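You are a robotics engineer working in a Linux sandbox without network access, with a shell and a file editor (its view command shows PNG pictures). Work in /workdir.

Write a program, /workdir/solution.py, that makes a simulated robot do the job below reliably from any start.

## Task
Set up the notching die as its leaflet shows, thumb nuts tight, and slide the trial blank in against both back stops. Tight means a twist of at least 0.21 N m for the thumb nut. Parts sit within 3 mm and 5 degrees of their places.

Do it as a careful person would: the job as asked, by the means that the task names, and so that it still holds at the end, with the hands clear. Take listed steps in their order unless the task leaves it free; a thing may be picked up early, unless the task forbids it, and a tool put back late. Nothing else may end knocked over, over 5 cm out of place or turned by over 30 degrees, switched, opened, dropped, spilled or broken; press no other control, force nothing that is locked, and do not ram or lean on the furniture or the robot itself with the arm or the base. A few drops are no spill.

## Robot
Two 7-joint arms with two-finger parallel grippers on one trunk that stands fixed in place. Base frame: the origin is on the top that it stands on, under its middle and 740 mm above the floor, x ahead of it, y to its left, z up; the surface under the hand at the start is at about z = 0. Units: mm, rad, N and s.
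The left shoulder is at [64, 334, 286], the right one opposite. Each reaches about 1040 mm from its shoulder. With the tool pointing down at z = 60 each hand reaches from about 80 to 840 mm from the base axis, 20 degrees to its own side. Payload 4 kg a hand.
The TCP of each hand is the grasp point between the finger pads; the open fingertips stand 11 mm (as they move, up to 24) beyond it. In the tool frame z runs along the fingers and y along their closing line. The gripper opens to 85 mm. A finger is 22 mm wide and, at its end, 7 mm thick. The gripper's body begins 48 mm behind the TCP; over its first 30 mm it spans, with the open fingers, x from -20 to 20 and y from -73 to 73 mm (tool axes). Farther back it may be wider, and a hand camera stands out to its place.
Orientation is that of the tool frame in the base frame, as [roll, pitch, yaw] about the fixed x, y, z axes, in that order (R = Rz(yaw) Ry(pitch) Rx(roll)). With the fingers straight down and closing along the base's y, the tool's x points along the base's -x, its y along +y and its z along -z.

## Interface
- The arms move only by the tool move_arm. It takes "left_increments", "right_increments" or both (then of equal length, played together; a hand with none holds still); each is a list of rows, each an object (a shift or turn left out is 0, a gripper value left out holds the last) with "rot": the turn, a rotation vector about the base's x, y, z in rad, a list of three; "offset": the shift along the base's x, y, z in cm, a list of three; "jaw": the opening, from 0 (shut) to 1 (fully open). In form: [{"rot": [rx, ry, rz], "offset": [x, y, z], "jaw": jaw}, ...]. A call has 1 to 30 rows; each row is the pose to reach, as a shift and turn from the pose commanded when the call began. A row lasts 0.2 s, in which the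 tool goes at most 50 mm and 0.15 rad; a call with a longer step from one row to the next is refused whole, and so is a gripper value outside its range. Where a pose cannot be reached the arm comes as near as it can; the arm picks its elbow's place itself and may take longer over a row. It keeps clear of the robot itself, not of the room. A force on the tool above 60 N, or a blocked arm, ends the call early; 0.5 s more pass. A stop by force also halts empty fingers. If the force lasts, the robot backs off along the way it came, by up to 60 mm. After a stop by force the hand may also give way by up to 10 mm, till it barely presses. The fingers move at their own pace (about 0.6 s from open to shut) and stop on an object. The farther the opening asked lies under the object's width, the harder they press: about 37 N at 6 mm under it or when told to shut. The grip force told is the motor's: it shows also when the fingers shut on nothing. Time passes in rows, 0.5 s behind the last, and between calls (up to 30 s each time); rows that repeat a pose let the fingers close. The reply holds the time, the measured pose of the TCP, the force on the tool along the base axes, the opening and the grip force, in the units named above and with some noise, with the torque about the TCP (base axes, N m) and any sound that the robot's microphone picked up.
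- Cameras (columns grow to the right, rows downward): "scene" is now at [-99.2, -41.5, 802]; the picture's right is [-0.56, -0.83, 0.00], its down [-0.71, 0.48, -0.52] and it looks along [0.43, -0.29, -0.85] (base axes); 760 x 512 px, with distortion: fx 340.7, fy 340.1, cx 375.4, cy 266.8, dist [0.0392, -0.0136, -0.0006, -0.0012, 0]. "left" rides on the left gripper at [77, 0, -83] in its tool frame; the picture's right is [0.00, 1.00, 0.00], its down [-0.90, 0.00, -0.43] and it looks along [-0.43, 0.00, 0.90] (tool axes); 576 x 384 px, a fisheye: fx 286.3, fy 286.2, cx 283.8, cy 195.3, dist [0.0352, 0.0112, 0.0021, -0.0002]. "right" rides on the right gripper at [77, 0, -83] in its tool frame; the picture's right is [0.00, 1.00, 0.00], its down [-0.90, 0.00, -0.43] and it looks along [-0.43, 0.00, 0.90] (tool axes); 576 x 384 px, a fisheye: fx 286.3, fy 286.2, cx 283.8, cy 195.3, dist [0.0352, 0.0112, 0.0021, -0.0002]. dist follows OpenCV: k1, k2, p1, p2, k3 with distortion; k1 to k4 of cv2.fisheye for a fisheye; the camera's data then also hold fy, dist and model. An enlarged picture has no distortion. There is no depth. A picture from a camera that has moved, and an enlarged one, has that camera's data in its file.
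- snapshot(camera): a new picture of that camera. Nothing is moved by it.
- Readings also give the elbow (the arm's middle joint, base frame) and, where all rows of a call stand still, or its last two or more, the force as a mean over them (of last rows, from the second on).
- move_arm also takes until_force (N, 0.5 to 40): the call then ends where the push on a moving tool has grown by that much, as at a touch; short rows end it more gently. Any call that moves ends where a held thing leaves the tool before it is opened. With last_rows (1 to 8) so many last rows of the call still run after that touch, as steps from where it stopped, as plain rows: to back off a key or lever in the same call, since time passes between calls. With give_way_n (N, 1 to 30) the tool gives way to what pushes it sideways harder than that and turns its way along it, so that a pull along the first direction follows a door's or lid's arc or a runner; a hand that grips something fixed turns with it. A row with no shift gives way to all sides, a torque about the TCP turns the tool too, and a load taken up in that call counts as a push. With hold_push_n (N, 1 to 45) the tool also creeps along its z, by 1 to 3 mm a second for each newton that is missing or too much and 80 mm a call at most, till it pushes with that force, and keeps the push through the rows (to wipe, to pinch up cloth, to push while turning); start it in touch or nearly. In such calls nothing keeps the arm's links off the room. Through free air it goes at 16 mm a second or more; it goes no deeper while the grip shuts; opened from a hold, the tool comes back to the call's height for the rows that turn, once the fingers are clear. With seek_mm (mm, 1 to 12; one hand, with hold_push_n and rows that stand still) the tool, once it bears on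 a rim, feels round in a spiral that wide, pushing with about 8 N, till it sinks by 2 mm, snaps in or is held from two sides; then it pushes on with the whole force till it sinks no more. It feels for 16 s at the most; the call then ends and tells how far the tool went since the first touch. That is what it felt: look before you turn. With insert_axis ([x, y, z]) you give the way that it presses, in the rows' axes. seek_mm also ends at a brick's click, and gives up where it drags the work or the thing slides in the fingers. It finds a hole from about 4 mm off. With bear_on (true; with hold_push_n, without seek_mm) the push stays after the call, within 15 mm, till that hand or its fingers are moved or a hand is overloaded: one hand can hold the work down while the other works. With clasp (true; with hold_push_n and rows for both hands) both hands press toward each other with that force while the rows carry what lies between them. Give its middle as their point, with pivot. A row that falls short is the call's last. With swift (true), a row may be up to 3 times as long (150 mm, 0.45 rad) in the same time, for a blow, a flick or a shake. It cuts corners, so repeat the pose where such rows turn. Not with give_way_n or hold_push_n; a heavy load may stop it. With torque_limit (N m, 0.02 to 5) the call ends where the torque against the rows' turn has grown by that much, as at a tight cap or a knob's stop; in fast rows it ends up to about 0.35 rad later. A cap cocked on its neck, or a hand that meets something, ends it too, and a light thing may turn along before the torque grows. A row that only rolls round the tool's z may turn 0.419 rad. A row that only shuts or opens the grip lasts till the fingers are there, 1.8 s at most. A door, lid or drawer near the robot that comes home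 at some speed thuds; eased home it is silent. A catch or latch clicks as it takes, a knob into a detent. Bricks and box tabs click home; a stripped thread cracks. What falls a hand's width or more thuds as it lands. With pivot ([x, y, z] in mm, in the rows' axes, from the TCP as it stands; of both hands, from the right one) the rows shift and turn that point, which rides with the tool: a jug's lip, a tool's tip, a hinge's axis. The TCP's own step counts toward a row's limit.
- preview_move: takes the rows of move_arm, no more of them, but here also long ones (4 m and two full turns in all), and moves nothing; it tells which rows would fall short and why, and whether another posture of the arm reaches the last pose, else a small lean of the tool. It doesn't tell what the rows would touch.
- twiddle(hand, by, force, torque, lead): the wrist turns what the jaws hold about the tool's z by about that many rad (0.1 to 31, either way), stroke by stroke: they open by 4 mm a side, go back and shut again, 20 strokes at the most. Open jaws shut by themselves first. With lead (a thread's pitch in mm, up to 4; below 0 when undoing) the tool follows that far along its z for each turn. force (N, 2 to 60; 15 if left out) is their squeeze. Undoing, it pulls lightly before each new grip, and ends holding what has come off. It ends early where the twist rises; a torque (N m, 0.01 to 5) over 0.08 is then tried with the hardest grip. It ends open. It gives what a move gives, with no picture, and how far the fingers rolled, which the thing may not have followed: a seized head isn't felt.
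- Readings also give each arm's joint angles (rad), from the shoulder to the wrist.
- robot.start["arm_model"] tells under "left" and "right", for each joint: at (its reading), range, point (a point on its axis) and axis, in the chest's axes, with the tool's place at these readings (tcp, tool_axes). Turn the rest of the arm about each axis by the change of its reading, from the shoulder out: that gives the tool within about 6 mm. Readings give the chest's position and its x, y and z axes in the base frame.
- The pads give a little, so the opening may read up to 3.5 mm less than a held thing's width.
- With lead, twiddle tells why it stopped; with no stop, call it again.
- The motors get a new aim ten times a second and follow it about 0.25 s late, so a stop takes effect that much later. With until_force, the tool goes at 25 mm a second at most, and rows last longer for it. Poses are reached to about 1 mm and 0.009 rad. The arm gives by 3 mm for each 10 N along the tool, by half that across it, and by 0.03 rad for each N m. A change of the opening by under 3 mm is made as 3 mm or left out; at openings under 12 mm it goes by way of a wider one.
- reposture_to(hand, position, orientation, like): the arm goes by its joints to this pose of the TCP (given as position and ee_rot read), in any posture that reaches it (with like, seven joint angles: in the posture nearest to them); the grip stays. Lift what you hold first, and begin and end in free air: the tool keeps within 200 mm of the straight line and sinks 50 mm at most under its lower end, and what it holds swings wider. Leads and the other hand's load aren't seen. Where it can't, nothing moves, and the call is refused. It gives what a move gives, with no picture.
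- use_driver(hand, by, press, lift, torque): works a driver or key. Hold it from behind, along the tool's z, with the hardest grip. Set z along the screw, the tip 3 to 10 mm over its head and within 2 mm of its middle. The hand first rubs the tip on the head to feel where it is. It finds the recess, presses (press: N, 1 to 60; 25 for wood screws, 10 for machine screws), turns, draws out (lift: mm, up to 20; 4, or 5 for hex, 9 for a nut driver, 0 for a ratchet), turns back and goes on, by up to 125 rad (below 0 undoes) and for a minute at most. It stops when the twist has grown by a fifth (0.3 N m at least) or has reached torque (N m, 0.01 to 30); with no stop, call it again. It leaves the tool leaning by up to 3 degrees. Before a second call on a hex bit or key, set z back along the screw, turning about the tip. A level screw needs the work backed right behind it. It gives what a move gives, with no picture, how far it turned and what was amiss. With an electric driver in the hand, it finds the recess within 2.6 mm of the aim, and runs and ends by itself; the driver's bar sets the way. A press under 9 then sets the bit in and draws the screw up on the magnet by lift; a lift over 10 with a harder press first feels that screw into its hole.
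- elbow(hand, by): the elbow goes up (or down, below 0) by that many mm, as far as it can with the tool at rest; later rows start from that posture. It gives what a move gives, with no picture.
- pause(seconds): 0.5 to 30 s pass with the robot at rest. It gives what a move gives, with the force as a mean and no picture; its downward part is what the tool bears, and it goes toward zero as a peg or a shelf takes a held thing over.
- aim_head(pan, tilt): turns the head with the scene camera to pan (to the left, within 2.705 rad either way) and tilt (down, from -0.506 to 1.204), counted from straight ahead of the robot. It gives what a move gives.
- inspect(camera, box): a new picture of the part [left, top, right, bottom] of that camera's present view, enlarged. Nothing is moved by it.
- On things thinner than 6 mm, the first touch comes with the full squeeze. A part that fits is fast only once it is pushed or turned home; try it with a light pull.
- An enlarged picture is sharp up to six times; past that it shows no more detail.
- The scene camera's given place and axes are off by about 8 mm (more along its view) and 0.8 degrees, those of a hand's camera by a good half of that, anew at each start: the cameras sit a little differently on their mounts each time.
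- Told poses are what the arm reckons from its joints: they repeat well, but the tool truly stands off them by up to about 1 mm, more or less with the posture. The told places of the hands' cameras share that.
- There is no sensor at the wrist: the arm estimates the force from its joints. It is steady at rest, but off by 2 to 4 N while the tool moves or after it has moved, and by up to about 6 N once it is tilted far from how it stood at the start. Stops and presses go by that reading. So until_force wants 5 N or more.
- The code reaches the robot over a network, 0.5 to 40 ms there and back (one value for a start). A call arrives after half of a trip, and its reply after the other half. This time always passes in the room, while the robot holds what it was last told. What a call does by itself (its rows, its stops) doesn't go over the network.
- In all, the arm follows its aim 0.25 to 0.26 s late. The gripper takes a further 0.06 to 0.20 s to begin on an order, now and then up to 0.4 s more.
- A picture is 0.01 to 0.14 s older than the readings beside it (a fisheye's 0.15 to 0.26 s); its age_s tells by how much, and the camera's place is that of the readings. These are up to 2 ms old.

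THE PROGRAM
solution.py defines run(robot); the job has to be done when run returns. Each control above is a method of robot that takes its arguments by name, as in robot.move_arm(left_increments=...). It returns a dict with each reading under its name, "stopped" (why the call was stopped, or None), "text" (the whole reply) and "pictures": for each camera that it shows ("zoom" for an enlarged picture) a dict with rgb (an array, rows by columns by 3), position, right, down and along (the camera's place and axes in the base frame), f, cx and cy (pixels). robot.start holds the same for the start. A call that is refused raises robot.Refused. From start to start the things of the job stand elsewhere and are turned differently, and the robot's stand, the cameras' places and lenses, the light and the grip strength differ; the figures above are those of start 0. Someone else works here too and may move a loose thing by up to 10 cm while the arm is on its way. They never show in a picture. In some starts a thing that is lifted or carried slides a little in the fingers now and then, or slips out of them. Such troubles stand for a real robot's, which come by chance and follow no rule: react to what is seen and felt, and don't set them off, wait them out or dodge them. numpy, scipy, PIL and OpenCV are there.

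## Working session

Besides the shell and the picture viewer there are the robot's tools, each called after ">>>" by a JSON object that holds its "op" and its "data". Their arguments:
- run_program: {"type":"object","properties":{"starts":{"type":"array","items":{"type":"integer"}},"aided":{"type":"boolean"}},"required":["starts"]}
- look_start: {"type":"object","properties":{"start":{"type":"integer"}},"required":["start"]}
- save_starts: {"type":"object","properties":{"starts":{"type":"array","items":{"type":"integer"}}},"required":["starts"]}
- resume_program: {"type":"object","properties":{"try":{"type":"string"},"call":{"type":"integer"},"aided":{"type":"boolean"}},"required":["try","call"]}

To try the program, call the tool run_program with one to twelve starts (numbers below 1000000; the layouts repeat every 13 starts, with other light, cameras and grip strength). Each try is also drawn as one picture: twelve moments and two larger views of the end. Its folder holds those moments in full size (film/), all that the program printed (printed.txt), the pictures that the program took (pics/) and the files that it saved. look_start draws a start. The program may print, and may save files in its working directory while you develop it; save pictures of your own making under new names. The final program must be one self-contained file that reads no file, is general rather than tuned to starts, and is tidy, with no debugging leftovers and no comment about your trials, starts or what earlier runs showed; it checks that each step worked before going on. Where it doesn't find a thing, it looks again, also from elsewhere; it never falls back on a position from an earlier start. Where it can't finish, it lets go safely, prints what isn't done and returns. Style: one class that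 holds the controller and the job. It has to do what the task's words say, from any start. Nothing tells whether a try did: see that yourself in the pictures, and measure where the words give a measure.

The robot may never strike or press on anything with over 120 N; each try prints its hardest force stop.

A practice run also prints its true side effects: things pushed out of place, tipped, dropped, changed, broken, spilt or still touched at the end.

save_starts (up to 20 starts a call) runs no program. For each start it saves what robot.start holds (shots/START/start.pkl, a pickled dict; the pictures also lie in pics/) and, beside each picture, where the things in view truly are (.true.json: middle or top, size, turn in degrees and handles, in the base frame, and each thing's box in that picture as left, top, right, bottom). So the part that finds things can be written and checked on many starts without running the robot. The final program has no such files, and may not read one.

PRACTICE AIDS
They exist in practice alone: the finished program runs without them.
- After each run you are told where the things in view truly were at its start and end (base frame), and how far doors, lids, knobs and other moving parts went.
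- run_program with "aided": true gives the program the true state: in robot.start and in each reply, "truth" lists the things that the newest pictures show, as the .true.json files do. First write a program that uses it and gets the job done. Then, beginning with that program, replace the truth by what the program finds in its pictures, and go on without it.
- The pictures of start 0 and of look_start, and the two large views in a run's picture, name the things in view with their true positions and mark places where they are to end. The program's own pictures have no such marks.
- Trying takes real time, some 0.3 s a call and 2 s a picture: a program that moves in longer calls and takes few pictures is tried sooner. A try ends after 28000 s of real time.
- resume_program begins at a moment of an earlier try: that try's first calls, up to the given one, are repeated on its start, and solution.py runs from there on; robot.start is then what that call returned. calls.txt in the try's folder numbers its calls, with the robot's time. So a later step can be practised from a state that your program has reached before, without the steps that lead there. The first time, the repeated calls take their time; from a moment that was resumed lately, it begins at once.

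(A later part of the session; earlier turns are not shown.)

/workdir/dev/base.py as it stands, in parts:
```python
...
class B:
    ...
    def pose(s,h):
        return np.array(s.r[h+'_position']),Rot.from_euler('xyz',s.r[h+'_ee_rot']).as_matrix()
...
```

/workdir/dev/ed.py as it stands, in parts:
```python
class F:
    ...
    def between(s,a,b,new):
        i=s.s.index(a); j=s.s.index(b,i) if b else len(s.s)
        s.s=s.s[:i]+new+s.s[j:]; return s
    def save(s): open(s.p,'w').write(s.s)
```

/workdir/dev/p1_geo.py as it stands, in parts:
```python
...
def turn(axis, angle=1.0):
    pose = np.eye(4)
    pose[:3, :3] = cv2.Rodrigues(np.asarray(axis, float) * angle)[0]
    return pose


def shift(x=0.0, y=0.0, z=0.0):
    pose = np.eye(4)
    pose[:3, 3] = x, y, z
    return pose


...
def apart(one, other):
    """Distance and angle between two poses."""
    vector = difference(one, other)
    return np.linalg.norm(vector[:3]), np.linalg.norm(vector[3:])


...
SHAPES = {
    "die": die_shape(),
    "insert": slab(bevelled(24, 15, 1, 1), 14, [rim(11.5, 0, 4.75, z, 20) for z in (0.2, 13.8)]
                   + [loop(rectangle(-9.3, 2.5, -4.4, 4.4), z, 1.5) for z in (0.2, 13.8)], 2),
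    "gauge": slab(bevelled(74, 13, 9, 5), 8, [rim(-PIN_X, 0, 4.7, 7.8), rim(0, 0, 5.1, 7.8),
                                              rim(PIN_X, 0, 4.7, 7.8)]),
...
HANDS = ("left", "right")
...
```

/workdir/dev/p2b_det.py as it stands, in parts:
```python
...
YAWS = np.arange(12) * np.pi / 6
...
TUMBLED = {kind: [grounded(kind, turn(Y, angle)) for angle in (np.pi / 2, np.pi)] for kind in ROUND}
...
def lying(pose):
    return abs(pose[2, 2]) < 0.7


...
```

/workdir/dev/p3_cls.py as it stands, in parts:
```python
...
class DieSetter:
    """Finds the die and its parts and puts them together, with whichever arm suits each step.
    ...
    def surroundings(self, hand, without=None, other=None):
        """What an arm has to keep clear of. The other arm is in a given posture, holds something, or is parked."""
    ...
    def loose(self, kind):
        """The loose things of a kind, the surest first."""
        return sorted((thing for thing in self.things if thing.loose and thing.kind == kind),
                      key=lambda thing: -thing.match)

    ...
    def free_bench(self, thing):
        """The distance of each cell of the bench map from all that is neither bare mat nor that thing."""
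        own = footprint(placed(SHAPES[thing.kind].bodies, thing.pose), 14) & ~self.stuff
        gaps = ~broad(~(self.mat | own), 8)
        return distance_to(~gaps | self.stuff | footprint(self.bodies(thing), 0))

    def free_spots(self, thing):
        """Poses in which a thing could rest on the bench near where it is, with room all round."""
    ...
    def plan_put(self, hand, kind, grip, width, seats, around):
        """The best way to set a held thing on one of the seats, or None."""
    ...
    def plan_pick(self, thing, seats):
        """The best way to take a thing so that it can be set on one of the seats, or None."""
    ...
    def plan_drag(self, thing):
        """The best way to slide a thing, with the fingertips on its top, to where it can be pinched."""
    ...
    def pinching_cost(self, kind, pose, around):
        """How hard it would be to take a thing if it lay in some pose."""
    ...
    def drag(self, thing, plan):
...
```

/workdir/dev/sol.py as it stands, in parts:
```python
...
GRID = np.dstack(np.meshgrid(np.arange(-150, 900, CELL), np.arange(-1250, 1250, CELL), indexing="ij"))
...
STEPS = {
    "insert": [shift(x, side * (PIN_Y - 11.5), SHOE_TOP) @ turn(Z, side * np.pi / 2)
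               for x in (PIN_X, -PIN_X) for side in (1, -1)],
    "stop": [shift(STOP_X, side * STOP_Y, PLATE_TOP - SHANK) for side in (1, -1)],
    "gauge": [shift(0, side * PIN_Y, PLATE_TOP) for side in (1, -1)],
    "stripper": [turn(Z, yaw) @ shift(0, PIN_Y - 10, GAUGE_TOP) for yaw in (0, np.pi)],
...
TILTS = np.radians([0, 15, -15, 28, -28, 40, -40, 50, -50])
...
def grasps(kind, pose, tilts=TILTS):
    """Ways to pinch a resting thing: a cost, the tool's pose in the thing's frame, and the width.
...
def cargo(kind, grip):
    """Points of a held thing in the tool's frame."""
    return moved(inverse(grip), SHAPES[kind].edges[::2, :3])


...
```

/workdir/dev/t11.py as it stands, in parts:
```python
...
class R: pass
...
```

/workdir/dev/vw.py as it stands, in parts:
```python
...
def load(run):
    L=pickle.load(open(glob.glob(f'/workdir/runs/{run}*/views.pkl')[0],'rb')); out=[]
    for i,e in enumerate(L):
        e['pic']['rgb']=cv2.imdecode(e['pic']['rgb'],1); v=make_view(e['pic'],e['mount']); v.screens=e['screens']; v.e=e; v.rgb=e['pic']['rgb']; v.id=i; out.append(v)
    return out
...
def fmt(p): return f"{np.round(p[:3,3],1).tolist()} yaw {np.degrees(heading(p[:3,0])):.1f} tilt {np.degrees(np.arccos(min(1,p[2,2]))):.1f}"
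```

```bash
cd /workdir && cat dev/p4_blank.py; cat dev/dbg.py dev/rs.sh dev/build.py dev/x5.py dev/st.py dev/tr.sh
```

```text
    # ------------------------------------------------------------------ the blank

    def aloft(self, hand, tool):
        """A pose above that of a level tool, and farther out where the arm cannot fold that close."""
        reach = moved(tool, (0, 0, -WRIST)) + 60 * Z - self.shoulder[hand]
        stretch = max(0, np.sqrt(max(0, 285 ** 2 - reach[2] ** 2)) / np.hypot(*reach[:2]) - 1)
        return shift(*(stretch * reach[:2]), 60) @ tool

    def plan_ledge(self, hand, flat, grip, around):
        """The way of a level tool to the blank's overhang and up with the blank, or None."""
        for gap in (8, 22):
            tool, opening = pitched(self.stand.pose, flat, gap)
            if opening is None:
                break
            outside = withdrawn(tool, grip)
            way = self.way(hand, [(self.aloft(hand, outside), opening, None), (outside, opening, None),
                                  (tool, opening, None), (self.aloft(hand, tool), 1, cargo("blank", grip))], around)
            if way:
                way.cost += gap / 20
                return SimpleNamespace(**vars(way), hand=hand, flat=flat, grip=grip, tool=tool, opening=opening)
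        return None

    def plan_feed(self, hand, grip, around):
        """The way of a hand that leads the blank as far into the die as it can and draws back, or None."""
        load = cargo("blank", grip)
        for depth in (27, 15, 3) if hand in self.mount else ():
            tools = [self.die @ feeding(x, z) @ sagging(grip) for x, z in ((-85, 67.5), (-55, 67.5), (depth, 65))]
            outside = withdrawn(tools[-1], grip)
            leaving = [tools[-1], outside, self.aloft(hand, outside)]
            way = self.way(hand, [(self.aloft(hand, tools[0]), 1, load)] + [(tool, 1, None) for tool in tools]
                           + [(tool, LEAVE_OPENING, None) for tool in leaving], around)
            if way:
                way.cost += (27 - depth) / 40 + self.access(hand, way.joints, around, 1, load)
                return SimpleNamespace(**vars(way), tools=tools, outside=outside) if way.cost < np.inf else None
        return None

    def plan_pinch(self, blank):
        """The best way to pinch the blank; a grip that also suits the die saves handing it over."""
        around, options, best = {hand: self.surroundings(hand, blank) for hand in HANDS}, [], None
        for flat in ledge_tools(self.stand.pose):
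            grip = from_behind(inverse(blank.pose) @ flat)
            cost = pinch_cost(grip) + 3 * sum(sum(np.divide(apart(flat, failed), (15, 0.2))) < 1 for failed in blank.failed)
            ledges = [self.plan_ledge(hand, flat, grip, around[hand]) for hand in HANDS if cost < np.inf]
            options += [(cost + ledge.cost, ledge) for ledge in ledges if ledge]
        for cost, ledge in sorted(options, key=lambda option: option[0]):
            if best and cost > best.cost:
                break
            hand, load = ledge.hand, cargo("blank", ledge.grip)
            feed = self.plan_feed(hand, ledge.grip, around[hand])
            ledge.cost = cost + (feed.cost if feed else HANDING_COST * (1 + 0.4 * (hand == self.nearer_hand())))
            for posture in ((ledge.last, around[hand], 1, load), (ledge.joints, self.surroundings(hand), int(OPEN), None)):
                if ledge.cost < (best.cost if best else np.inf):
                    ledge.cost += self.access(hand, *posture)
            best = ledge if ledge.cost < (best.cost if best else np.inf) else best
        if best is None:
            raise RuntimeError("no hand can pinch the blank")
        return best

    def see_blank(self):
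        """Measures the blank from two sides, and by it the stand when it is first seen."""
        blank, views = self.find("blank")[0], []
        for _ in range(2):
            views.append(self.look_from_afar(list(self.mount), blank.pose[:3, 3], 320, 260, [v.eye for v in views]))
            self.take_in(views[-1])
        pose, share = align(views, "blank", blank.pose, (3, 3, 0.7, 0, 0, 0.03), self.bodies(blank))
        if share < 0.6 or not self.knows(blank):
            self.forget(blank)
            raise RuntimeError("the blank is not where it was")
        blank.pose = pose
        if self.stand is None:
            self.stand = SimpleNamespace(kind="stand", pose=shift(z=-(pose @ STAND)[2, 3]) @ pose @ STAND, loose=False)
            self.things.append(self.stand)
        return blank

    def pinch(self, blank):
        """Takes the blank by its faces where it overhangs the stand."""
        ledge, views = self.plan_pinch(blank), []
        hand, outside = ledge.hand, withdrawn(ledge.tool, ledge.grip)
        self.travel(hand, ledge.joints, ledge.opening)
        for near in (False, True):
            if near:
                self.move(hand, outside, step=12, rest=2)
            views.append(self.look(hand, blank.pose[:3, 3], 200))
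        pose, share = align(views, "blank", blank.pose, (3, 3, 2, 0, 0, 0.02), self.bodies(blank))
        blank.failed.append(ledge.flat)
        if share < 0.8 or apart(pose, blank.pose)[0] > 9:
            raise RuntimeError("the blank lies otherwise than it was seen")
        if self.follow(hand, [ledge.tool], step=5, rest=1, until_force=8):
            self.move(hand, outside, step=8)
            raise RuntimeError("the fingers met something under the blank")
        self.set_jaws(hand, 0)
        load = SimpleNamespace(thing=blank, hand=hand, width=1, grip=ledge.grip, jams=0)
        if not self.holding(load):
            self.set_jaws(hand, ledge.opening)
            self.move(hand, outside, step=8)
            raise RuntimeError("the blank was not gripped")
        self.load = load
        self.move(hand, shift(z=15) @ ledge.tool, self.aloft(hand, ledge.tool), step=8, rest=2)
        self.mat |= footprint(placed(SHAPES["blank"].bodies, blank.pose), 0) & ~self.stuff

    def see_held_blank(self, point):
        """Measures with the other hand's camera how the blank sits in the fingers; returns its pose."""
        load, eyes = self.load, []
        tool = self.tool(load.hand)
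        pads, expected = tool @ shift(*PAD.mean(0)), tool @ inverse(load.grip)
        for _ in range(3):
            view = self.look_from_afar([HANDS[load.hand == "left"]], point, 320, 280, eyes)
            eyes.append(view.eye)
            screens = self.bodies()[DIE_BODIES:] + placed(SHAPES["blank"].bodies, expected)
            die, share = align([view], "die", self.die, (6, 6, 7, 0.01, 0.01, 0.01), screens)
            if share > 0.8:
                view.eye = self.die @ inverse(die) @ view.eye
            fits = [align([view], "blank", pads @ turn(Y, angle) @ inverse(pads) @ expected,
                          (8, 3, 8, 0.01, 0.1, 0.01), frame=pads) for angle in (0, 0.1, -0.1, 0.35, -0.35, 0.6, -0.6)]
            pose, share = max(fits, key=lambda fit: fit[1])
            if share > 0.8:
                grip = from_behind(inverse(pose) @ tool)
                tip = moved(grip, (0, 0, fingertip(1)))
                load.grip = level(*tip[:2], 0, heading(grip[:3, 2]), np.sign(grip[2, 1]) * np.pi / 2)
                return tool @ inverse(load.grip)
        raise RuntimeError("the blank is not seen in the fingers")

    def plan_handing(self, giver, taker):
        """Where one hand holds the blank out, and in which grip the other takes it by the opposite edge."""
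        grip, around, grips, best = self.load.grip, self.surroundings(taker, other=self.parked(giver)), [], None
        for cost, other in edge_grips():
            if len(grips) < 4 or cost < grips[3][0] - 0.5:
                feed = self.plan_feed(taker, other, around)
                grips = sorted(grips + [(cost + (feed.cost if feed else HANDING_COST), other)], key=lambda g: g[0])
        around, untidy = self.surroundings(giver), ndimage.uniform_filter(np.float32(~self.mat), int(240 / CELL))
        for x, y, z, yaw in product((300, 400), range(-240, 241, 120), (170, 260), np.arange(24) * np.pi / 12):
            pose = shift(x, y, z) @ turn(Z, yaw)
            effort, held = 2 * untidy[cells((x, y))] + z / 200, pose @ grip
            if held[1, 2] * self.shoulder[giver][1] > -200 or best and effort + grips[0][0] > best.cost:
                continue
            stations = [(held, 1, cargo("blank", grip)), (withdrawn(held, grip), HANDING_OPENING, None)]
            giving = self.way(giver, stations, around)
            for cost, other in grips[:4] if giving else ():
                tool = pose @ turn(Z, np.pi) @ other
                stations = [(withdrawn(tool, other), HANDING_OPENING, None), (tool, HANDING_OPENING, None)]
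                taking = self.way(taker, stations, self.surroundings(taker, other=giving.joints))
                cost += effort + giving.cost + (taking.cost if taking else np.inf)
                if cost < (best.cost if best else np.inf):
                    best = SimpleNamespace(cost=cost, giving=giving.joints, taking=taking.joints, grip=other)
        if best is None:
            raise RuntimeError("the blank cannot be handed over")
        return best

    def hand_over(self):
        """Passes the blank to the other hand, which first measures how it is held."""
        load, blank, giver = self.load, self.load.thing, self.load.hand
        taker = HANDS[giver == "left"]
        plan = self.plan_handing(giver, taker)
        self.travel(giver, plan.giving)
        planned = self.tool(giver) @ inverse(load.grip)
        pose = self.see_held_blank(planned[:3, 3])
        if max(np.divide(apart(pose, planned), (25, 0.2))) > 1:
            return
        flat = shift(*pose[:3, 3]) @ turn(Z, heading(pose[:3, 0]) + np.pi)
        tool = flat @ plan.grip
        self.travel(taker, plan.taking, HANDING_OPENING)
        self.move(taker, withdrawn(tool, plan.grip), rest=1)
        touched = self.follow(taker, [tool], step=5, rest=1, until_force=8)
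        taken = SimpleNamespace(thing=blank, hand=taker, width=1, grip=plan.grip, jams=0)
        if not touched:
            self.set_jaws(taker, 0)
        if touched or not self.holding(taken):
            self.set_jaws(taker, HANDING_OPENING)
            self.move(taker, withdrawn(tool, plan.grip), step=10)
            raise RuntimeError("the other hand did not get the blank")
        self.load = taken
        self.set_jaws(giver, HANDING_OPENING)
        self.move(giver, withdrawn(self.tool(giver), load.grip), step=10)

    def feed(self, way):
        """Leads the held blank more than half way in under the strippers and lets go of it."""
        load, hand = self.load, self.load.hand
        self.travel(hand, way.joints)
        self.see_held_blank(moved(self.die, (-90, 0, STUD_TOP)))
        way = self.plan_feed(hand, load.grip, self.surroundings(hand))
        if way is None:
            return
        self.travel(hand, way.joints)
        first = way.tools[0]
        self.move(hand, first, step=10, rest=2)
        if self.follow(hand, way.tools[1:], step=4.5, rest=1, until_force=10):
            load.jams += 1
            self.move(hand, first, self.aloft(hand, first), step=8)
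            raise RuntimeError("the blank does not go in under the strippers")
        self.load, self.fed = None, True
        self.forget(load.thing)
        self.set_jaws(hand, LEAVE_OPENING)
        self.move(hand, way.outside, step=8, rest=2)
        self.move(hand, self.aloft(hand, way.outside), step=12)

    def blank_in_die(self, view):
        """The blank's pose in the die's frame, if a picture shows it under the strippers."""
        die, screens = self.see_die(view), self.bodies()[3:]
        fits = [align([view], "blank", die @ shift(x) @ HOME, (6, 0.5, 0.4, 0, 0, 0.015), screens)
                for x in range(0, -81, -16)]
        pose, share = max(fits, key=lambda fit: fit[1])
        return inverse(die) @ pose if share > 0.65 else None

    def push_blank(self, pose):
        """Pushes the blank on with the shut fingers; tells whether it is felt and seen to be at both stops."""
        options, along, start = [], self.die[:3, 0], pose[0, 3] - 12
        for (cost, tool), hand in product(pushings(), self.mount):
            tools = [self.die @ shift(x, 0, z) @ tool for x, z in ((start, 60), (start, 0), (0, 0), (-10, 110))]
            way = self.way(hand, [(tool, 0, None) for tool in tools], self.surroundings(hand))
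            options += [(cost + way.cost + (hand != self.active), hand, way.joints, tools)] if way else []
        if not options:
            raise RuntimeError("no hand can get behind the blank")
        _, hand, joints, (_, behind, home, above) = min(options, key=lambda option: option[0])
        self.travel(hand, joints, 0)
        self.move(hand, shift(z=25) @ behind, step=25)
        if self.follow(hand, [behind], step=5, until_force=7):
            raise RuntimeError("the fingers met something behind the blank")
        if not self.follow(hand, [shift(*-4 * along) @ home], step=3, rest=1, until_force=12):
            self.follow(hand, [shift(*4 * along) @ home], step=0.5, rest=1, until_force=7)
        short = difference(self.tool(hand), home)[:3] @ along
        self.follow(hand, [shift(*-10 * along) @ self.tool(hand)], step=3)
        self.move(hand, above, step=15, rest=2, opening=OPEN)
        pose = self.blank_in_die(self.look(hand, moved(self.die, HOME[:3, 3]), 160))
        return abs(short) < 3 and pose is not None and abs(pose[0, 3]) < 1.2 and abs(pose[1, 0]) < 0.012

    def insert_blank(self):
        """Takes the blank one stage on, from wherever it is; tells whether it is then at the stops."""
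        if self.load:
            hand = self.load.hand
            way = self.load.jams < 2 and self.plan_feed(hand, self.load.grip, self.surroundings(hand))
            if way:
                self.feed(way)
            else:
                self.hand_over()
            return False
        if self.fed:
            pose = self.blank_in_die(self.look_from_afar(list(self.mount), moved(self.die, (-40, 0, PLATE_TOP)), 280, 190))
            if pose is not None:
                return self.push_blank(pose)
        self.pinch(self.see_blank())
        return False

    # ------------------------------------------------------------------ the job

    def fit_one(self, kind, seats):
        """Tries to put a part on one of the empty seats, which then leaves the list."""
        if self.load:
            self.set_aside(self.free_spots(self.load.thing))
        things = self.find(kind, len(seats))[:len(seats)]
        plans = [plan for plan in (self.plan_pick(thing, seats) for thing in things) if plan]
        if not plans:
            self.bring_out(things[0])
            return False
        plan = min(plans, key=lambda plan: plan.cost)
        if not self.pick(plan):
            return False
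        seats.pop(self.put(seats))
        return True

    def recover(self):
        """After a mishap: notes whether the load is lost, and gets the hand up into free air."""
        hand, load, self.load = self.active, self.load, None
        self.command("pause", seconds=1)
        if load and self.holding(load):
            self.load = load
        elif load:
            load.thing.pose = self.tool(load.hand) @ inverse(load.grip)
            self.lose(load.thing)
        if hand and self.tool(hand)[2, 3] < 150:
            self.follow(hand, [self.aloft(hand, self.tool(hand))], step=8, until_force=20)

    def persist(self, step, *arguments):
        """Repeats a step until it tells that it is done."""
        failures = 0
        for _ in range(ROUNDS):
            try:
                if step(*arguments):
                    return
            except self.mishaps as mishap:
                failures += 1
                with suppress(*self.mishaps):
                    self.recover()
                if failures == TRIES:
                    raise
                print(f"Trying again, since {mishap}.")
        raise RuntimeError("it did not work in many tries")

    def give_up(self):
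        """Lowers what a hand holds until it rests on something, and lets go."""
        if self.load:
            hand = self.load.hand
            self.follow(hand, [shift(z=10 - self.tool(hand)[2, 3]) @ self.tool(hand)], step=5, until_force=8)
            self.let_go(80)

    def work(self):
        try:
            self.persist(self.find_die)
            self.survey(self.die[:2, 3] + PLACES, 460)
            for kind, seats in STEPS.items():
                seats = [self.die @ seat for seat in seats]
                while seats:
                    self.persist(self.fit_one, kind, seats)
                self.undone.pop(0)
            for nut in [thing for thing in self.things if thing.kind == "nut" and not thing.loose]:
                self.persist(self.tighten, nut)
            self.undone.pop(0)
            self.persist(self.insert_blank)
            print("The die is set up and the blank is in.")
        except (*self.mishaps, LookupError) as reason:
            print(f"Stopped, since {reason}. Not done: {', '.join(self.undone)}.")
            with suppress(*self.mishaps):
                self.give_up()
        with suppress(*self.mishaps):
            for hand in HANDS:
                self.park(hand)


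def run(robot):
    DieSetter(robot).work()
import pickle, time, traceback
LOG=[]
class Tap:
    def __init__(s,robot): s._r=robot; s.start=robot.start; s.Refused=robot.Refused; s.n=0
    def __getattr__(s,name):
        def call(**kw):
            s.n+=1
            try: r=getattr(s._r,name)(**kw)
            except s.Refused as e:
                trace('REFUSED',name,e); raise
            h=kw.get('hand') or ('left' if 'left_increments' in kw else 'right')
            if name in('move_arm','reposture_to','twiddle'):
                trace(f"#{s.n} t={r['clock']} {name} {h[0]} n={len(kw.get(h+'_increments',[]))} p={r[h+'_position']} F={r[h+'_contact_force']} o={r[h+'_opening']} q={np.round(r[h+'_joint angles'],2).tolist()}",r['stopped'] or '',r.get('sound',''),r.get('heard',''))
            else: trace(f"#{s.n} {name}")
            return r
        return call
TR=open('trace.txt','w')
def trace(*a): print(*a,file=TR,flush=True)
def say(*a): print(*a); trace(*a)
def fmt(p): return f"{np.round(p[:3,3],1).tolist()} yaw {np.degrees(heading(p[:3,0])):.1f} tilt {np.degrees(np.arccos(min(1,p[2,2]))):.1f}"
_pic=DieSetter.picture
def picture(self,camera,box):
    v=_pic(self,camera,box); v.id=len(LOG); z=dict(self.readings['pictures']['zoom']); z['rgb']=cv2.imencode('.png',z['rgb'],[cv2.IMWRITE_PNG_COMPRESSION,1])[1]
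    LOG.append(dict(pic=z,camera=camera,mount=self.mount.get(camera,np.eye(4)),screens=v.screens,tool=self.tool(camera) if camera in HANDS else None,die=self.die,call=self.robot.n,truth=self.readings.get('truth'),
        things=[(t.kind,t.pose.copy()) for t in self.things],load=self.load and (self.load.thing.kind,self.load.grip.copy())))
    trace('  view',v.id,camera,'eye',v.eye[:3,3].round())
    return v
DieSetter.picture=picture
_align=align
def align(views,kind,pose,spread,screens=(),frame=None):
    p,s=_align(views,kind,pose,spread,screens,frame)
    for v in views: LOG[v.id].setdefault('fits',[]).append(dict(kind=kind,start=pose,pose=p,share=s,spread=spread,frame=frame,views=[w.id for w in views],screens=list(screens)))
    return p,s
def finish(): pickle.dump(LOG,open('views.pkl','wb'))
import os
def wrap_method(name,show):
    f=getattr(DieSetter,name)
    def g(self,*a,**k):
        trace('>>',name,*[x.kind+' '+fmt(x.pose) if hasattr(x,'kind') else (x.thing.kind+' '+fmt(x.thing.pose)+f' {x.hand} cost {x.cost:.2f} tilt {np.degrees(np.arccos(-(x.thing.pose@x.grip)[2,2].clip(-1,1))):.0f}' if hasattr(x,'thing') else x if isinstance(x,str) else '' ) for x in a])
        try: r=f(self,*a,**k)
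        except RuntimeError as e: trace('<< FAIL',name,e); raise
        if show: trace('<<',name,show(self,a,r))
        return r
    setattr(DieSetter,name,g)
def gf(p): return f"tip {np.round(moved(p,(0,0,24.3))).tolist()} dir {np.degrees(heading(p[:3,2])):.0f} roll {p[2,1]:.0f}"
for n,sh in dict(pick=lambda s,a,r:r,put=None,drag=None,bring_out=None,set_aside=None,recover=None,pinch=None,hand_over=None,feed=None,push_blank=lambda s,a,r:r,
    calibrate=lambda s,a,r:r and (fmt(s.die),np.round(s.last_fit.x[:6]*[1,1,1,1e3,1e3,1e3],1).tolist()),
    check_seat=lambda s,a,r:fmt(inverse(s.die)@a[0].pose),tighten=lambda s,a,r:fmt(inverse(s.die)@a[0].pose),
    find=lambda s,a,r:[(np.round(t.pose[:3,3]).tolist(),round(float(t.match),2)) for t in r],
    blank_in_die=lambda s,a,r:r is not None and fmt(r),see_blank=lambda s,a,r:fmt(r.pose),
    plan_pinch=lambda s,a,r:(r.hand,gf(r.grip),round(float(r.cost),2)),plan_handing=lambda s,a,r:(gf(r.grip),round(float(r.cost),2))).items(): wrap_method(n,sh)
def save_state(d,name):
    pickle.dump(({k:v for k,v in vars(d).items() if k not in('robot','readings')},d.robot.start),open(name+'.pkl','wb')); trace('STATE',name,'after call',d.robot.n)
def load_state(robot,path,drop=('blank',)):
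    st,start=pickle.load(open(path,'rb')); t=Tap(robot); now=dict(robot.start); t.start=start; d=DieSetter(t); vars(d).update(st); d.readings.update(now); return d
_persist=DieSetter.persist
def persist(self,step,*a):
    name=getattr(step,'__name__','')
    if name=='insert_blank' or (name=='fit_one' and len(a[1])==len(STEPS[a[0]])): save_state(self,'state_'+(a[0] if a else 'blank'))
    return _persist(self,step,*a)
DieSetter.persist=persist
def run(robot):
    d=DieSetter(Tap(robot))
    try: d.work()
    except Exception: say(traceback.format_exc())
    finish()
#!/bin/bash
# rs.sh RUN STATE [extra.py]: build a solution that goes on from a saved state
cat > /workdir/dev/x7.py <<F
def run(robot):
    d=load_state(robot,'/workdir/runs/$1/state_$2.pkl')
    try:
        kinds=list(STEPS)
        for kind in kinds[kinds.index('$2'):] if '$2' in kinds else []:
            seats=[d.die@s for s in STEPS[kind]]
            while seats: d.persist(d.fit_one,kind,seats)
            if kind=='$4': break
        else: d.persist(d.insert_blank); say('DONE')
    except Exception: say(traceback.format_exc())
    finish()
F
python3 /workdir/dev/build.py dbg.py x7.py $3; grep "STATE state_$2" /workdir/runs/$1/trace.txt | head -1
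"""python3 dev/build.py [extra.py ...]  -> solution.py (final parts + extras)"""
import sys,glob
parts=sorted(glob.glob('/workdir/dev/p[0-9]*.py'))
src=''.join(open(p).read() for p in parts)
open('/workdir/dev/sol.py','w').write(src)
for e in sys.argv[1:]: src+='\n\n'+open('/workdir/dev/'+e).read()
open('/workdir/solution.py','w').write(src)
print(len(src.splitlines()),'lines')
DieSetter.tighten=lambda self,nut: True
from vw import *
from types import SimpleNamespace as R
def state(run,name):
    st,start=pickle.load(open(glob.glob(f'/workdir/runs/{run}*/state_{name}.pkl')[0],'rb'))
    r=R(); r.start=start; d=DieSetter(r); vars(d).update(st); return d
def mapimg(d,y0=None):
    im=np.zeros(GRID.shape[:2]+(3,),np.uint8); im[d.mat]=(60,120,60); im[d.barriers[1][0]==0]=(90,60,160); im[d.barriers[2][0]<=-10]=(160,160,220); im[d.stuff]=(255,80,0)
    im[footprint(d.bodies(),0)]=(230,230,0)
    for h in HANDS: cv2.circle(im,tuple(int(k) for k in cells(d.shoulder[h])[::-1]),24,(255,255,255),1)
    c=cells(d.die[:3,3])[1]; return np.ascontiguousarray(im[:,max(0,c-340):c+400][::-1,::-1])
#!/bin/bash
# tr.sh run pattern lines : compact trace after a pattern
grep -m1 -A${3:-60} -- "$2" /workdir/runs/$1*/trace.txt | sed -e 's/ q=\[[^]]*\]//' -e 's/reposture_to/rp/; s/move_arm/mv/; s/; the commanded pose is now the measured one//' | grep -v "inspect$" | cut -c1-${4:-150}
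```

```bash
cd /workdir/dev && cat t29.py t13.py vw.py sh.py; ls ../runs; nproc; free -g
```

```text
from st import *
d=state('016_start134','stop'); d.refused={h:[] for h in HANDS}
print([(t.kind,np.round(t.pose[:3,3]).astype(int).tolist()) for t in d.things if t.loose])
d.loose('stop')[0].pose=shift(244.4,20.5)
for kind in ('stop','gauge','stripper','nut'):
    seats=[d.die@s for s in STEPS[kind]]
    for th in d.loose(kind)[:2]:
        t=time.time(); p=d.plan_pick(th,seats); tag='seat'
        if p is None: p=d.plan_pick(th,d.free_spots(th)); tag='aside'
        print(kind,np.round(th.pose[:3,3]),p and (tag,p.hand,round(float(p.cost),1),'gap',round(float(p.gap),1),'tilt',round(np.degrees(np.arccos(-p.path[0][2,2]))),'out',round(apart(*p.path[:2])[0]),p.opening),round(time.time()-t),'s')
from t11 import *
import glob
def f(p): return f"{np.round(p[:3,3]).astype(int).tolist()} {np.degrees(heading(p[:3,2])):.0f}"
def g(p): return f"{np.round(moved(p,(0,0,24.3))[:2]).astype(int).tolist()}@{np.degrees(heading(p[:3,2])):.0f}r{p[2,1]:.0f}"
for n in sys.argv[1:]:
    if '_' in n:
        st,start=pickle.load(open(glob.glob(f'/workdir/runs/{n}*/state_blank.pkl')[0],'rb')); r=R(); r.start=start; d=DieSetter(r); vars(d).update(st)
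        blank=d.loose('blank')[0]; d.stand=SimpleNamespace(kind='stand',pose=shift(z=-blank.pose[2,3])@blank.pose@shift(15),loose=False); d.things.append(d.stand)
    else:
        d=setup(int(n)); blank,d.stand=d.things[:2]; d.mount={d.nearer_hand():np.eye(4)}
    t=time.time(); a=d.plan_pinch(blank); out=f"{n} {a.hand} {g(a.grip)} c{a.cost:.1f} {time.time()-t:.0f}s"
    d.load=SimpleNamespace(thing=blank,hand=a.hand,grip=a.grip,width=1)
    for k in range(3):
        h=d.load.hand; w=d.plan_feed(h,d.load.grip,d.surroundings(h))
        if w: out+=f" | feed c{w.cost:.1f}"; break
        t=time.time(); o=HANDS[h=='left']; p=d.plan_handing(h,o)
        out+=f" | to {o} {g(p.grip)} c{p.cost:.1f} at {f(forward(d.shoulder[h],p.giving)[2])} {time.time()-t:.0f}s"; d.load.hand,d.load.grip=o,p.grip
    print(out,flush=True)
import sys,pickle,time,glob; sys.path.insert(0,'/workdir/dev')
from sol import *
def load(run):
    L=pickle.load(open(glob.glob(f'/workdir/runs/{run}*/views.pkl')[0],'rb')); out=[]
    for i,e in enumerate(L):
        e['pic']['rgb']=cv2.imdecode(e['pic']['rgb'],1); v=make_view(e['pic'],e['mount']); v.screens=e['screens']; v.e=e; v.rgb=e['pic']['rgb']; v.id=i; out.append(v)
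    return out
def bright(v): return (255*(v.rgb/255.)**.7).astype(np.uint8).copy()
def draw(im,v,kind,pose,screens=(),col=(255,0,255)):
    for u in project(v,moved(pose,outline(v,kind,pose,list(screens))[:,:3])): cv2.circle(im,(int(round(u[0]*8)),int(round(u[1]*8))),7,col,-1,cv2.LINE_AA,3)
    return im
def sheet(ims,cols,size=400,name='/workdir/dev/m.png'):
    ims=[cv2.resize(i,(size,size),interpolation=cv2.INTER_AREA) for i in ims]
    while len(ims)%cols: ims.append(ims[0]*0)
    cv2.imwrite(name,np.vstack([np.hstack(ims[k:k+cols]) for k in range(0,len(ims),cols)])[...,::-1])
def label(im,t,y=22): cv2.putText(im,t,(5,y),0,0.7,(0,255,255),2); return im
def fmt(p): return f"{np.round(p[:3,3],1).tolist()} yaw {np.degrees(heading(p[:3,0])):.1f} tilt {np.degrees(np.arccos(min(1,p[2,2]))):.1f}"
from vw import *
# sh.py run:i,j,k run:... [cols]
ims=[]
for a in sys.argv[1:]:
    if ':' not in a: continue
    r,ids=a.split(':'); V=load(r)
    for i in map(int,ids.split(',')):
        v=V[i]; im=bright(v); fits=v.e.get('fits',[])
        fits=[f for f in fits if f['kind']!='die' and not (f['spread'][2]==0 and f['spread'][0]==3)][-4:] if '-f' in sys.argv else []
        for k,f in enumerate(fits[-1:]): draw(im,v,f['kind'],f['pose'],f['screens'])
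        label(im,f"{r[-3:]} {v.id} "+' '.join(f"{f['share']:.2f}" for f in fits)); ims.append(im)
cols=min(len(ims),3); sheet(ims,cols,size=430)
002_start1
003_start1
004_start1
005_start1
006_start1
008_start3
008_start8
009_start39
009_start40
009_start41
009_start43
009_start44
009_start46
009_start48
009_start50
009_start51
010_start1
011_start8
012_start8
013_start8
014_start1
014_start11
014_start8
015_start8
016_start130
016_start132
016_start133
016_start134
016_start135
016_start137
017_start3
018_start132
019_start143
019_start145
019_start146
019_start147
019_start148
019_start149
019_start150
019_start151
019_start152
019_start153
019_start154
019_start155
020_start151
021_start150
2
               total        used        free      shared  buff/cache   available
Mem:               3           0           3           0           0           3
Swap:              0           0           0
```

```bash
cd /workdir/dev && cat > t35.py <<'F'
from st import *
import traceback
class Ref(Exception): pass
def state(run,name):
    st,start=pickle.load(open(glob.glob(f'/workdir/runs/{run}*/state_{name}.pkl')[0],'rb'))
    r=R(); r.start=start; r.Refused=Ref; d=DieSetter(r); vars(d).update(st); return d
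def show(d,th,seats):
    t=time.time(); p=d.plan_pick(th,seats); tag='seat'
    if p is None: sp=d.free_spots(th); p=d.plan_pick(th,sp); tag='aside'
    ex=''
    if p and tag=='aside':
        q=d.plan_put(p.hand,th.kind,p.grip,p.width,sp,d.surroundings(p.hand,th)); ex=fmt(q.seat)
    print(th.kind,fmt(th.pose),p and (tag,p.hand,round(float(p.cost),1),'gap',round(float(p.gap),1),'tilt',round(np.degrees(np.arccos(-p.path[0][2,2]))),'out',round(apart(*p.path[:2])[0]),p.opening),ex,round(time.time()-t),'s',flush=True)
    return p and tag=='aside' and q.seat
if __name__=='__main__':
    d=state('016_start134','stop')
    for kind in ('stop','gauge','stripper','nut'):
        seats=[d.die@s for s in STEPS[kind]]
        for th in d.loose(kind)[:2]: show(d,th,seats)
    print('tumbled')
    for kind in TUMBLED:
        seats=[d.die@s for s in STEPS[kind]]
        if kind=='insert':
            d=state('016_start134','insert')
        th=d.loose(kind)[0]; base=shift(*th.pose[:2,3])
        for rest in TUMBLED[kind]:
          for yaw in (0.3,2.0):
            th.pose=base@turn(Z,yaw)@rest
            for k in range(4):
                s=show(d,th,seats)
                if s is False or s is None: break
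                th.pose=s
            print()
F
sed -i 's/r=R(); r.start=start; d=DieSetter(r)/r=R(); r.start=start; r.Refused=KeyError; d=DieSetter(r)/' st.py t13.py; grep -n "R()" t11.py; timeout 550 python3 t35.py
```

```text
7:    r=R(); r.start=pickle.load(open(f'/workdir/shots/{n}/start.pkl','rb')); d=DieSetter(r)
stop [242.9, 18.6, 0.0] yaw 0.0 tilt 0.0 ('seat', 'right', 2.1, 'gap', 6.7, 'tilt', 0, 'out', 14, 32)  14 s
stop [236.5, -204.7, 0.0] yaw 0.0 tilt 0.0 ('seat', 'right', 0.8, 'gap', 21.0, 'tilt', 15, 'out', 0, 32)  3 s
gauge [618.2, 501.6, 0.0] yaw 79.8 tilt 0.0 ('seat', 'left', 1.6, 'gap', 28.0, 'tilt', 0, 'out', 0, 44)  0 s
gauge [104.5, 38.8, 0.0] yaw 91.3 tilt 0.0 ('seat', 'right', 2.2, 'gap', 4.8, 'tilt', 28, 'out', 0, 44)  2 s
stripper [388.2, -93.9, 0.0] yaw 115.3 tilt 0.0 ('seat', 'right', 0.2, 'gap', 33.4, 'tilt', 0, 'out', 0, 64)  0 s
stripper [450.9, 358.8, 0.0] yaw 123.8 tilt 0.0 ('seat', 'left', 1.8, 'gap', 8.7, 'tilt', 15, 'out', 0, 64)  1 s
nut [233.1, 123.5, 0.0] yaw 0.0 tilt 0.0 ('seat', 'right', 1.2, 'gap', 6.4, 'tilt', 15, 'out', 14, 45)  8 s
nut [194.6, -7.3, 0.0] yaw 0.0 tilt 0.0 ('seat', 'right', 0.1, 'gap', 28.3, 'tilt', 0, 'out', 0, 45)  1 s
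tumbled
nut [223.5, 120.5, 13.6] yaw 17.2 tilt 90.0 ('aside', 'right', 8.5, 'gap', 1.8, 'tilt', 28, 'out', 14, 35) [242.0, -102.0, 13.6] yaw 180.0 tilt 90.0 2 s
nut [242.0, -102.0, 13.6] yaw 180.0 tilt 90.0 ('aside', 'right', 3.3, 'gap', 25.0, 'tilt', 0, 'out', 0, 45) [290.0, -36.0, 13.6] yaw 90.0 tilt 90.0 7 s
nut [290.0, -36.0, 13.6] yaw 90.0 tilt 90.0 ('aside', 'right', 3.2, 'gap', 16.6, 'tilt', 0, 'out', 0, 45) [290.0, -46.0, 13.6] yaw 90.0 tilt 90.0 6 s
nut [290.0, -46.0, 13.6] yaw 90.0 tilt 90.0 ('aside', 'right', 3.2, 'gap', 13.2, 'tilt', 0, 'out', 0, 45) [290.0, -56.0, 13.6] yaw 90.0 tilt 90.0 5 s

nut [237.2, 114.4, 13.6] yaw 114.6 tilt 90.0 None  0 s

nut [233.1, 123.5, 15.0] yaw -162.8 tilt 180.0 ('aside', 'right', 7.2, 'gap', 6.8, 'tilt', 15, 'out', 14, 45) [234.0, -102.0, 15.0] yaw 90.0 tilt 180.0 14 s
nut [234.0, -102.0, 15.0] yaw 90.0 tilt 180.0 ('aside', 'right', 5.4, 'gap', 11.6, 'tilt', 50, 'out', 0, 45) [364.0, -192.0, 13.6] yaw -90.0 tilt 90.0 30 s
nut [364.0, -192.0, 13.6] yaw -90.0 tilt 90.0 ('seat', 'left', 3.5, 'gap', 9.0, 'tilt', 40, 'out', 0, 45)  1 s

nut [233.1, 123.5, 15.0] yaw -65.4 tilt 180.0 ('aside', 'right', 7.5, 'gap', 5.3, 'tilt', 15, 'out', 14, 45) [234.0, -102.0, 15.0] yaw -150.0 tilt 180.0 13 s
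nut [234.0, -102.0, 15.0] yaw -150.0 tilt 180.0 ('aside', 'right', 5.4, 'gap', 11.6, 'tilt', 50, 'out', 0, 45) [364.0, -192.0, 13.6] yaw 90.0 tilt 90.0 30 s
nut [364.0, -192.0, 13.6] yaw 90.0 tilt 90.0 ('seat', 'left', 3.5, 'gap', 9.0, 'tilt', 40, 'out', 0, 45)  1 s

stop [223.1, 12.5, 7.0] yaw 17.2 tilt 90.0 None  1 s

stop [251.5, -0.3, 7.0] yaw 114.6 tilt 90.0 None  0 s

stop [242.9, 18.6, 29.0] yaw -162.8 tilt 180.0 ('aside', 'right', 7.4, 'gap', 5.2, 'tilt', 40, 'out', 14, 32) [438.0, -42.8, 7.0] yaw -0.0 tilt 90.0 28 s
stop [438.0, -42.8, 7.0] yaw -0.0 tilt 90.0 ('aside', 'right', 3.2, 'gap', 24.3, 'tilt', 0, 'out', 0, 32) [463.2, -122.0, 7.0] yaw -90.0 tilt 90.0 7 s
stop [463.2, -122.0, 7.0] yaw -90.0 tilt 90.0 ('aside', 'right', 3.1, 'gap', 31.5, 'tilt', 0, 'out', 0, 32) [472.8, -202.0, 7.0] yaw 90.0 tilt 90.0 6 s
stop [472.8, -202.0, 7.0] yaw 90.0 tilt 90.0 ('seat', 'left', 5.3, 'gap', 18.3, 'tilt', 40, 'out', 0, 32)  1 s

stop [242.9, 18.6, 29.0] yaw -65.4 tilt 180.0 ('aside', 'right', 7.8, 'gap', 4.0, 'tilt', 50, 'out', 14, 32) [276.8, -24.0, 7.0] yaw -90.0 tilt 90.0 28 s
stop [276.8, -24.0, 7.0] yaw -90.0 tilt 90.0 ('aside', 'right', 4.2, 'gap', 7.4, 'tilt', 0, 'out', 0, 21) [276.0, -44.8, 7.0] yaw -180.0 tilt 90.0 7 s
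stop [276.0, -44.8, 7.0] yaw -180.0 tilt 90.0 ('aside', 'right', 3.2, 'gap', 22.1, 'tilt', 0, 'out', 0, 31) [455.2, -106.0, 7.0] yaw 90.0 tilt 90.0 6 s
stop [455.2, -106.0, 7.0] yaw 90.0 tilt 90.0 ('aside', 'right', 3.1, 'gap', 31.0, 'tilt', 0, 'out', 0, 31) [490.8, -188.0, 7.0] yaw -90.0 tilt 90.0 6 s

insert [184.8, -89.7, 15.0] yaw 17.2 tilt 90.0 ('aside', 'left', 3.2, 'gap', 32.0, 'tilt', 0, 'out', 0, 32) [239.0, -88.0, 15.0] yaw -90.0 tilt 90.0 11 s
insert [239.0, -88.0, 15.0] yaw -90.0 tilt 90.0 ('aside', 'left', 3.2, 'gap', 25.5, 'tilt', 0, 'out', 0, 32) [255.0, -68.0, 15.0] yaw 90.0 tilt 90.0 12 s
insert [255.0, -68.0, 15.0] yaw 90.0 tilt 90.0 ('aside', 'left', 3.1, 'gap', 33.4, 'tilt', 0, 'out', 0, 32) [269.0, -68.0, 15.0] yaw -90.0 tilt 90.0 12 s
insert [269.0, -68.0, 15.0] yaw -90.0 tilt 90.0 ('aside', 'left', 3.1, 'gap', 33.4, 'tilt', 0, 'out', 0, 32) [261.0, -66.0, 15.0] yaw 90.0 tilt 90.0 12 s

insert [180.5, -99.3, 15.0] yaw 114.6 tilt 90.0 ('seat', 'left', 5.6, 'gap', 13.3, 'tilt', 50, 'out', 0, 66)  0 s
```

```bash
cd /workdir/dev && cat ed.py && cat > e9.py <<'F'
from ed import F
f=F('p3_cls.py')
f.between('''    def free_spots(self, thing):''','''    # ------------------------------------------------------------------ planning''','''    def free_spots(self, thing):
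        """Poses in which a thing could rest nearby with room all round; tumbled only if it can be righted from there."""
        kind, around = thing.kind, {hand: self.surroundings(hand, thing) for hand in HANDS}
        room = self.free_bench(thing) > SHAPES[kind].size.max() / 2 + 35
        room &= (GRID[..., 0] > 230) & (abs(GRID[..., 1] - self.die[1, 3]) < 420)
        away, places = np.linalg.norm(GRID - thing.pose[:2, 3], axis=2), []
        while room.any() and len(places) < 6:
            places.append(shift(*GRID[room][away[room].argmin()]))
            room &= np.linalg.norm(GRID - places[-1][:2, 3], axis=2) > 90
        spots = [place @ turn(Z, yaw) for place, yaw in product(places[:3], YAWS[::3])]
        for rest in TUMBLED.get(kind, []):
            if rest[2, 2] > thing.pose[2, 2] - 0.5:
                poses = [place @ turn(Z, yaw) @ rest for place, yaw in product(places, YAWS[::2 if lying(rest) else 12])]
                costs = np.array([self.pinching_cost(kind, pose, around) for pose in poses])
                spots += [poses[k] for k in costs.argsort()[:8] if costs[k] < costs.min() + 1]
        return spots

''')
f.between('''    def pinching_cost(self, kind, pose, around):''','''    def drag(self, thing, plan):''','''    def pinching_cost(self, kind, pose, around):
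        """How hard it would be to take a thing if it lay in some pose, and so that it can then be righted."""
        tilts = TILTS[[0, 3, 4]] if pose[2, 2] > 0.7 else TILTS[5:]
        for tilt, hand in product(tilts, sorted(HANDS, key=lambda hand: hand not in self.mount)):
            useful = [grasp for grasp in grasps(kind, pose, [tilt]) if grasp[1][2, 2] < -0.5 or not lying(pose)]
            for cost, grip, width in useful[:2]:
                way = self.way(hand, [(shift(z=rise) @ pose @ grip, int(width + 18), cargo(kind, grip) if rise else None)
                                      for rise in (100, 20, 0)], around[hand])
                if way:
                    return 2 * cost + 1.5 * way.cost + 1.2 * (hand not in self.mount)
        return np.inf

''')
f.save()
F
python3 e9.py && python3 build.py && sed -i 's/r=R(); r.start=pickle/r=R(); r.Refused=KeyError; r.start=pickle/' t11.py && python3 - <<'F'
import re
s=open('/workdir/dev/t35.py').read()
s=s.replace("    return p and tag=='aside' and q.seat","""    if p is None:
        t=time.time(); q=d.plan_drag(th); print('   drag',q and (q.hand,round(float(q.cost),1),np.round(q.path).tolist()),round(time.time()-t),'s')
        return q and shift(*q.path[-1])@th.pose
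    return tag=='aside' and q.seat""")
s=s.replace("for kind in ('stop','gauge','stripper','nut'):","for kind in ():")
open('/workdir/dev/t35.py','w').write(s)
F
timeout 570 python3 t35.py
```

```text
class F:
    def __init__(s,p): s.p='/workdir/dev/'+p; s.s=open(s.p).read()
    def rep(s,old,new):
        assert s.s.count(old)==1,(s.s.count(old),old)
        s.s=s.s.replace(old,new); return s
    def between(s,a,b,new):
        i=s.s.index(a); j=s.s.index(b,i) if b else len(s.s)
        s.s=s.s[:i]+new+s.s[j:]; return s
    def save(s): open(s.p,'w').write(s.s)
2124 lines
tumbled
nut [223.5, 120.5, 13.6] yaw 17.2 tilt 90.0 ('aside', 'right', 8.6, 'gap', 1.8, 'tilt', 28, 'out', 14, 35) [479.0, -110.7, 13.6] yaw 120.0 tilt 90.0 4 s
nut [479.0, -110.7, 13.6] yaw 120.0 tilt 90.0 ('seat', 'right', 2.6, 'gap', 13.9, 'tilt', 40, 'out', 0, 45)  1 s

nut [237.2, 114.4, 13.6] yaw 114.6 tilt 90.0 None  2 s
   drag ('left', 5.1, [[-22.0, -38.0, 0.0], [-38.0, -96.0, 0.0]]) 13 s
nut [199.7, 18.3, 13.6] yaw 114.6 tilt 90.0 ('aside', 'right', 5.1, 'gap', 3.5, 'tilt', 15, 'out', 0, 45) [344.0, -192.0, 13.6] yaw 0.0 tilt 90.0 4 s
nut [344.0, -192.0, 13.6] yaw 0.0 tilt 90.0 ('seat', 'right', 2.1, 'gap', 13.9, 'tilt', 40, 'out', 0, 45)  1 s

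nut [233.1, 123.5, 15.0] yaw -162.8 tilt 180.0 ('aside', 'right', 7.2, 'gap', 6.8, 'tilt', 15, 'out', 14, 45) [234.0, -102.0, 15.0] yaw 90.0 tilt 180.0 11 s
nut [234.0, -102.0, 15.0] yaw 90.0 tilt 180.0 ('aside', 'right', 5.6, 'gap', 17.2, 'tilt', 40, 'out', 0, 45) [479.0, -110.7, 13.6] yaw 30.0 tilt 90.0 20 s
nut [479.0, -110.7, 13.6] yaw 30.0 tilt 90.0 ('seat', 'right', 2.6, 'gap', 13.9, 'tilt', 40, 'out', 0, 45)  1 s

nut [233.1, 123.5, 15.0] yaw -65.4 tilt 180.0 ('aside', 'right', 7.5, 'gap', 5.3, 'tilt', 15, 'out', 14, 45) [234.0, -102.0, 15.0] yaw -150.0 tilt 180.0 10 s
nut [234.0, -102.0, 15.0] yaw -150.0 tilt 180.0 ('aside', 'right', 5.6, 'gap', 17.2, 'tilt', 40, 'out', 0, 45) [479.0, -110.7, 13.6] yaw -150.0 tilt 90.0 20 s
nut [479.0, -110.7, 13.6] yaw -150.0 tilt 90.0 ('seat', 'right', 2.6, 'gap', 13.9, 'tilt', 40, 'out', 0, 45)  1 s

stop [223.1, 12.5, 7.0] yaw 17.2 tilt 90.0 None  3 s
   drag ('left', 4.2, [[-0.0, -75.0, 0.0]]) 12 s
stop [223.1, -62.5, 7.0] yaw 17.2 tilt 90.0 ('seat', 'right', 3.8, 'gap', 10.8, 'tilt', 40, 'out', 0, 32)  1 s

stop [251.5, -0.3, 7.0] yaw 114.6 tilt 90.0 None  2 s
   drag ('left', 4.4, [[-0.0, -75.0, 0.0]]) 15 s
stop [251.5, -75.3, 7.0] yaw 114.6 tilt 90.0 ('seat', 'right', 4.0, 'gap', 8.2, 'tilt', 40, 'out', 0, 32)  1 s

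stop [242.9, 18.6, 29.0] yaw -162.8 tilt 180.0 ('aside', 'right', 7.4, 'gap', 4.5, 'tilt', 50, 'out', 14, 32) [466.8, -202.0, 7.0] yaw 90.0 tilt 90.0 17 s
stop [466.8, -202.0, 7.0] yaw 90.0 tilt 90.0 ('seat', 'left', 5.3, 'gap', 17.5, 'tilt', 40, 'out', 0, 32)  1 s

stop [242.9, 18.6, 29.0] yaw -65.4 tilt 180.0 ('aside', 'right', 7.3, 'gap', 4.0, 'tilt', 50, 'out', 14, 32) [466.8, -202.0, 7.0] yaw -63.4 tilt 90.0 17 s
stop [466.8, -202.0, 7.0] yaw -63.4 tilt 90.0 ('seat', 'left', 5.3, 'gap', 17.5, 'tilt', 40, 'out', 0, 32)  1 s

insert [184.8, -89.7, 15.0] yaw 17.2 tilt 90.0 ('aside', 'left', 3.1, 'gap', 32.0, 'tilt', 0, 'out', 0, 32) [370.1, -212.5, 15.0] yaw -60.0 tilt 90.0 9 s
insert [370.1, -212.5, 15.0] yaw -60.0 tilt 90.0 ('aside', 'left', 3.2, 'gap', 25.6, 'tilt', 0, 'out', 0, 32) [374.1, -214.5, 15.0] yaw -60.0 tilt 90.0 9 s
insert [374.1, -214.5, 15.0] yaw -60.0 tilt 90.0 ('aside', 'left', 3.2, 'gap', 27.0, 'tilt', 0, 'out', 0, 32) [378.1, -216.5, 15.0] yaw -60.0 tilt 90.0 9 s
insert [378.1, -216.5, 15.0] yaw -60.0 tilt 90.0 ('aside', 'left', 3.2, 'gap', 29.8, 'tilt', 0, 'out', 0, 32) [384.1, -218.5, 15.0] yaw -60.0 tilt 90.0 9 s

insert [180.5, -99.3, 15.0] yaw 114.6 tilt 90.0 ('seat', 'left', 5.6, 'gap', 13.3, 'tilt', 50, 'out', 0, 66)  0 s
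```

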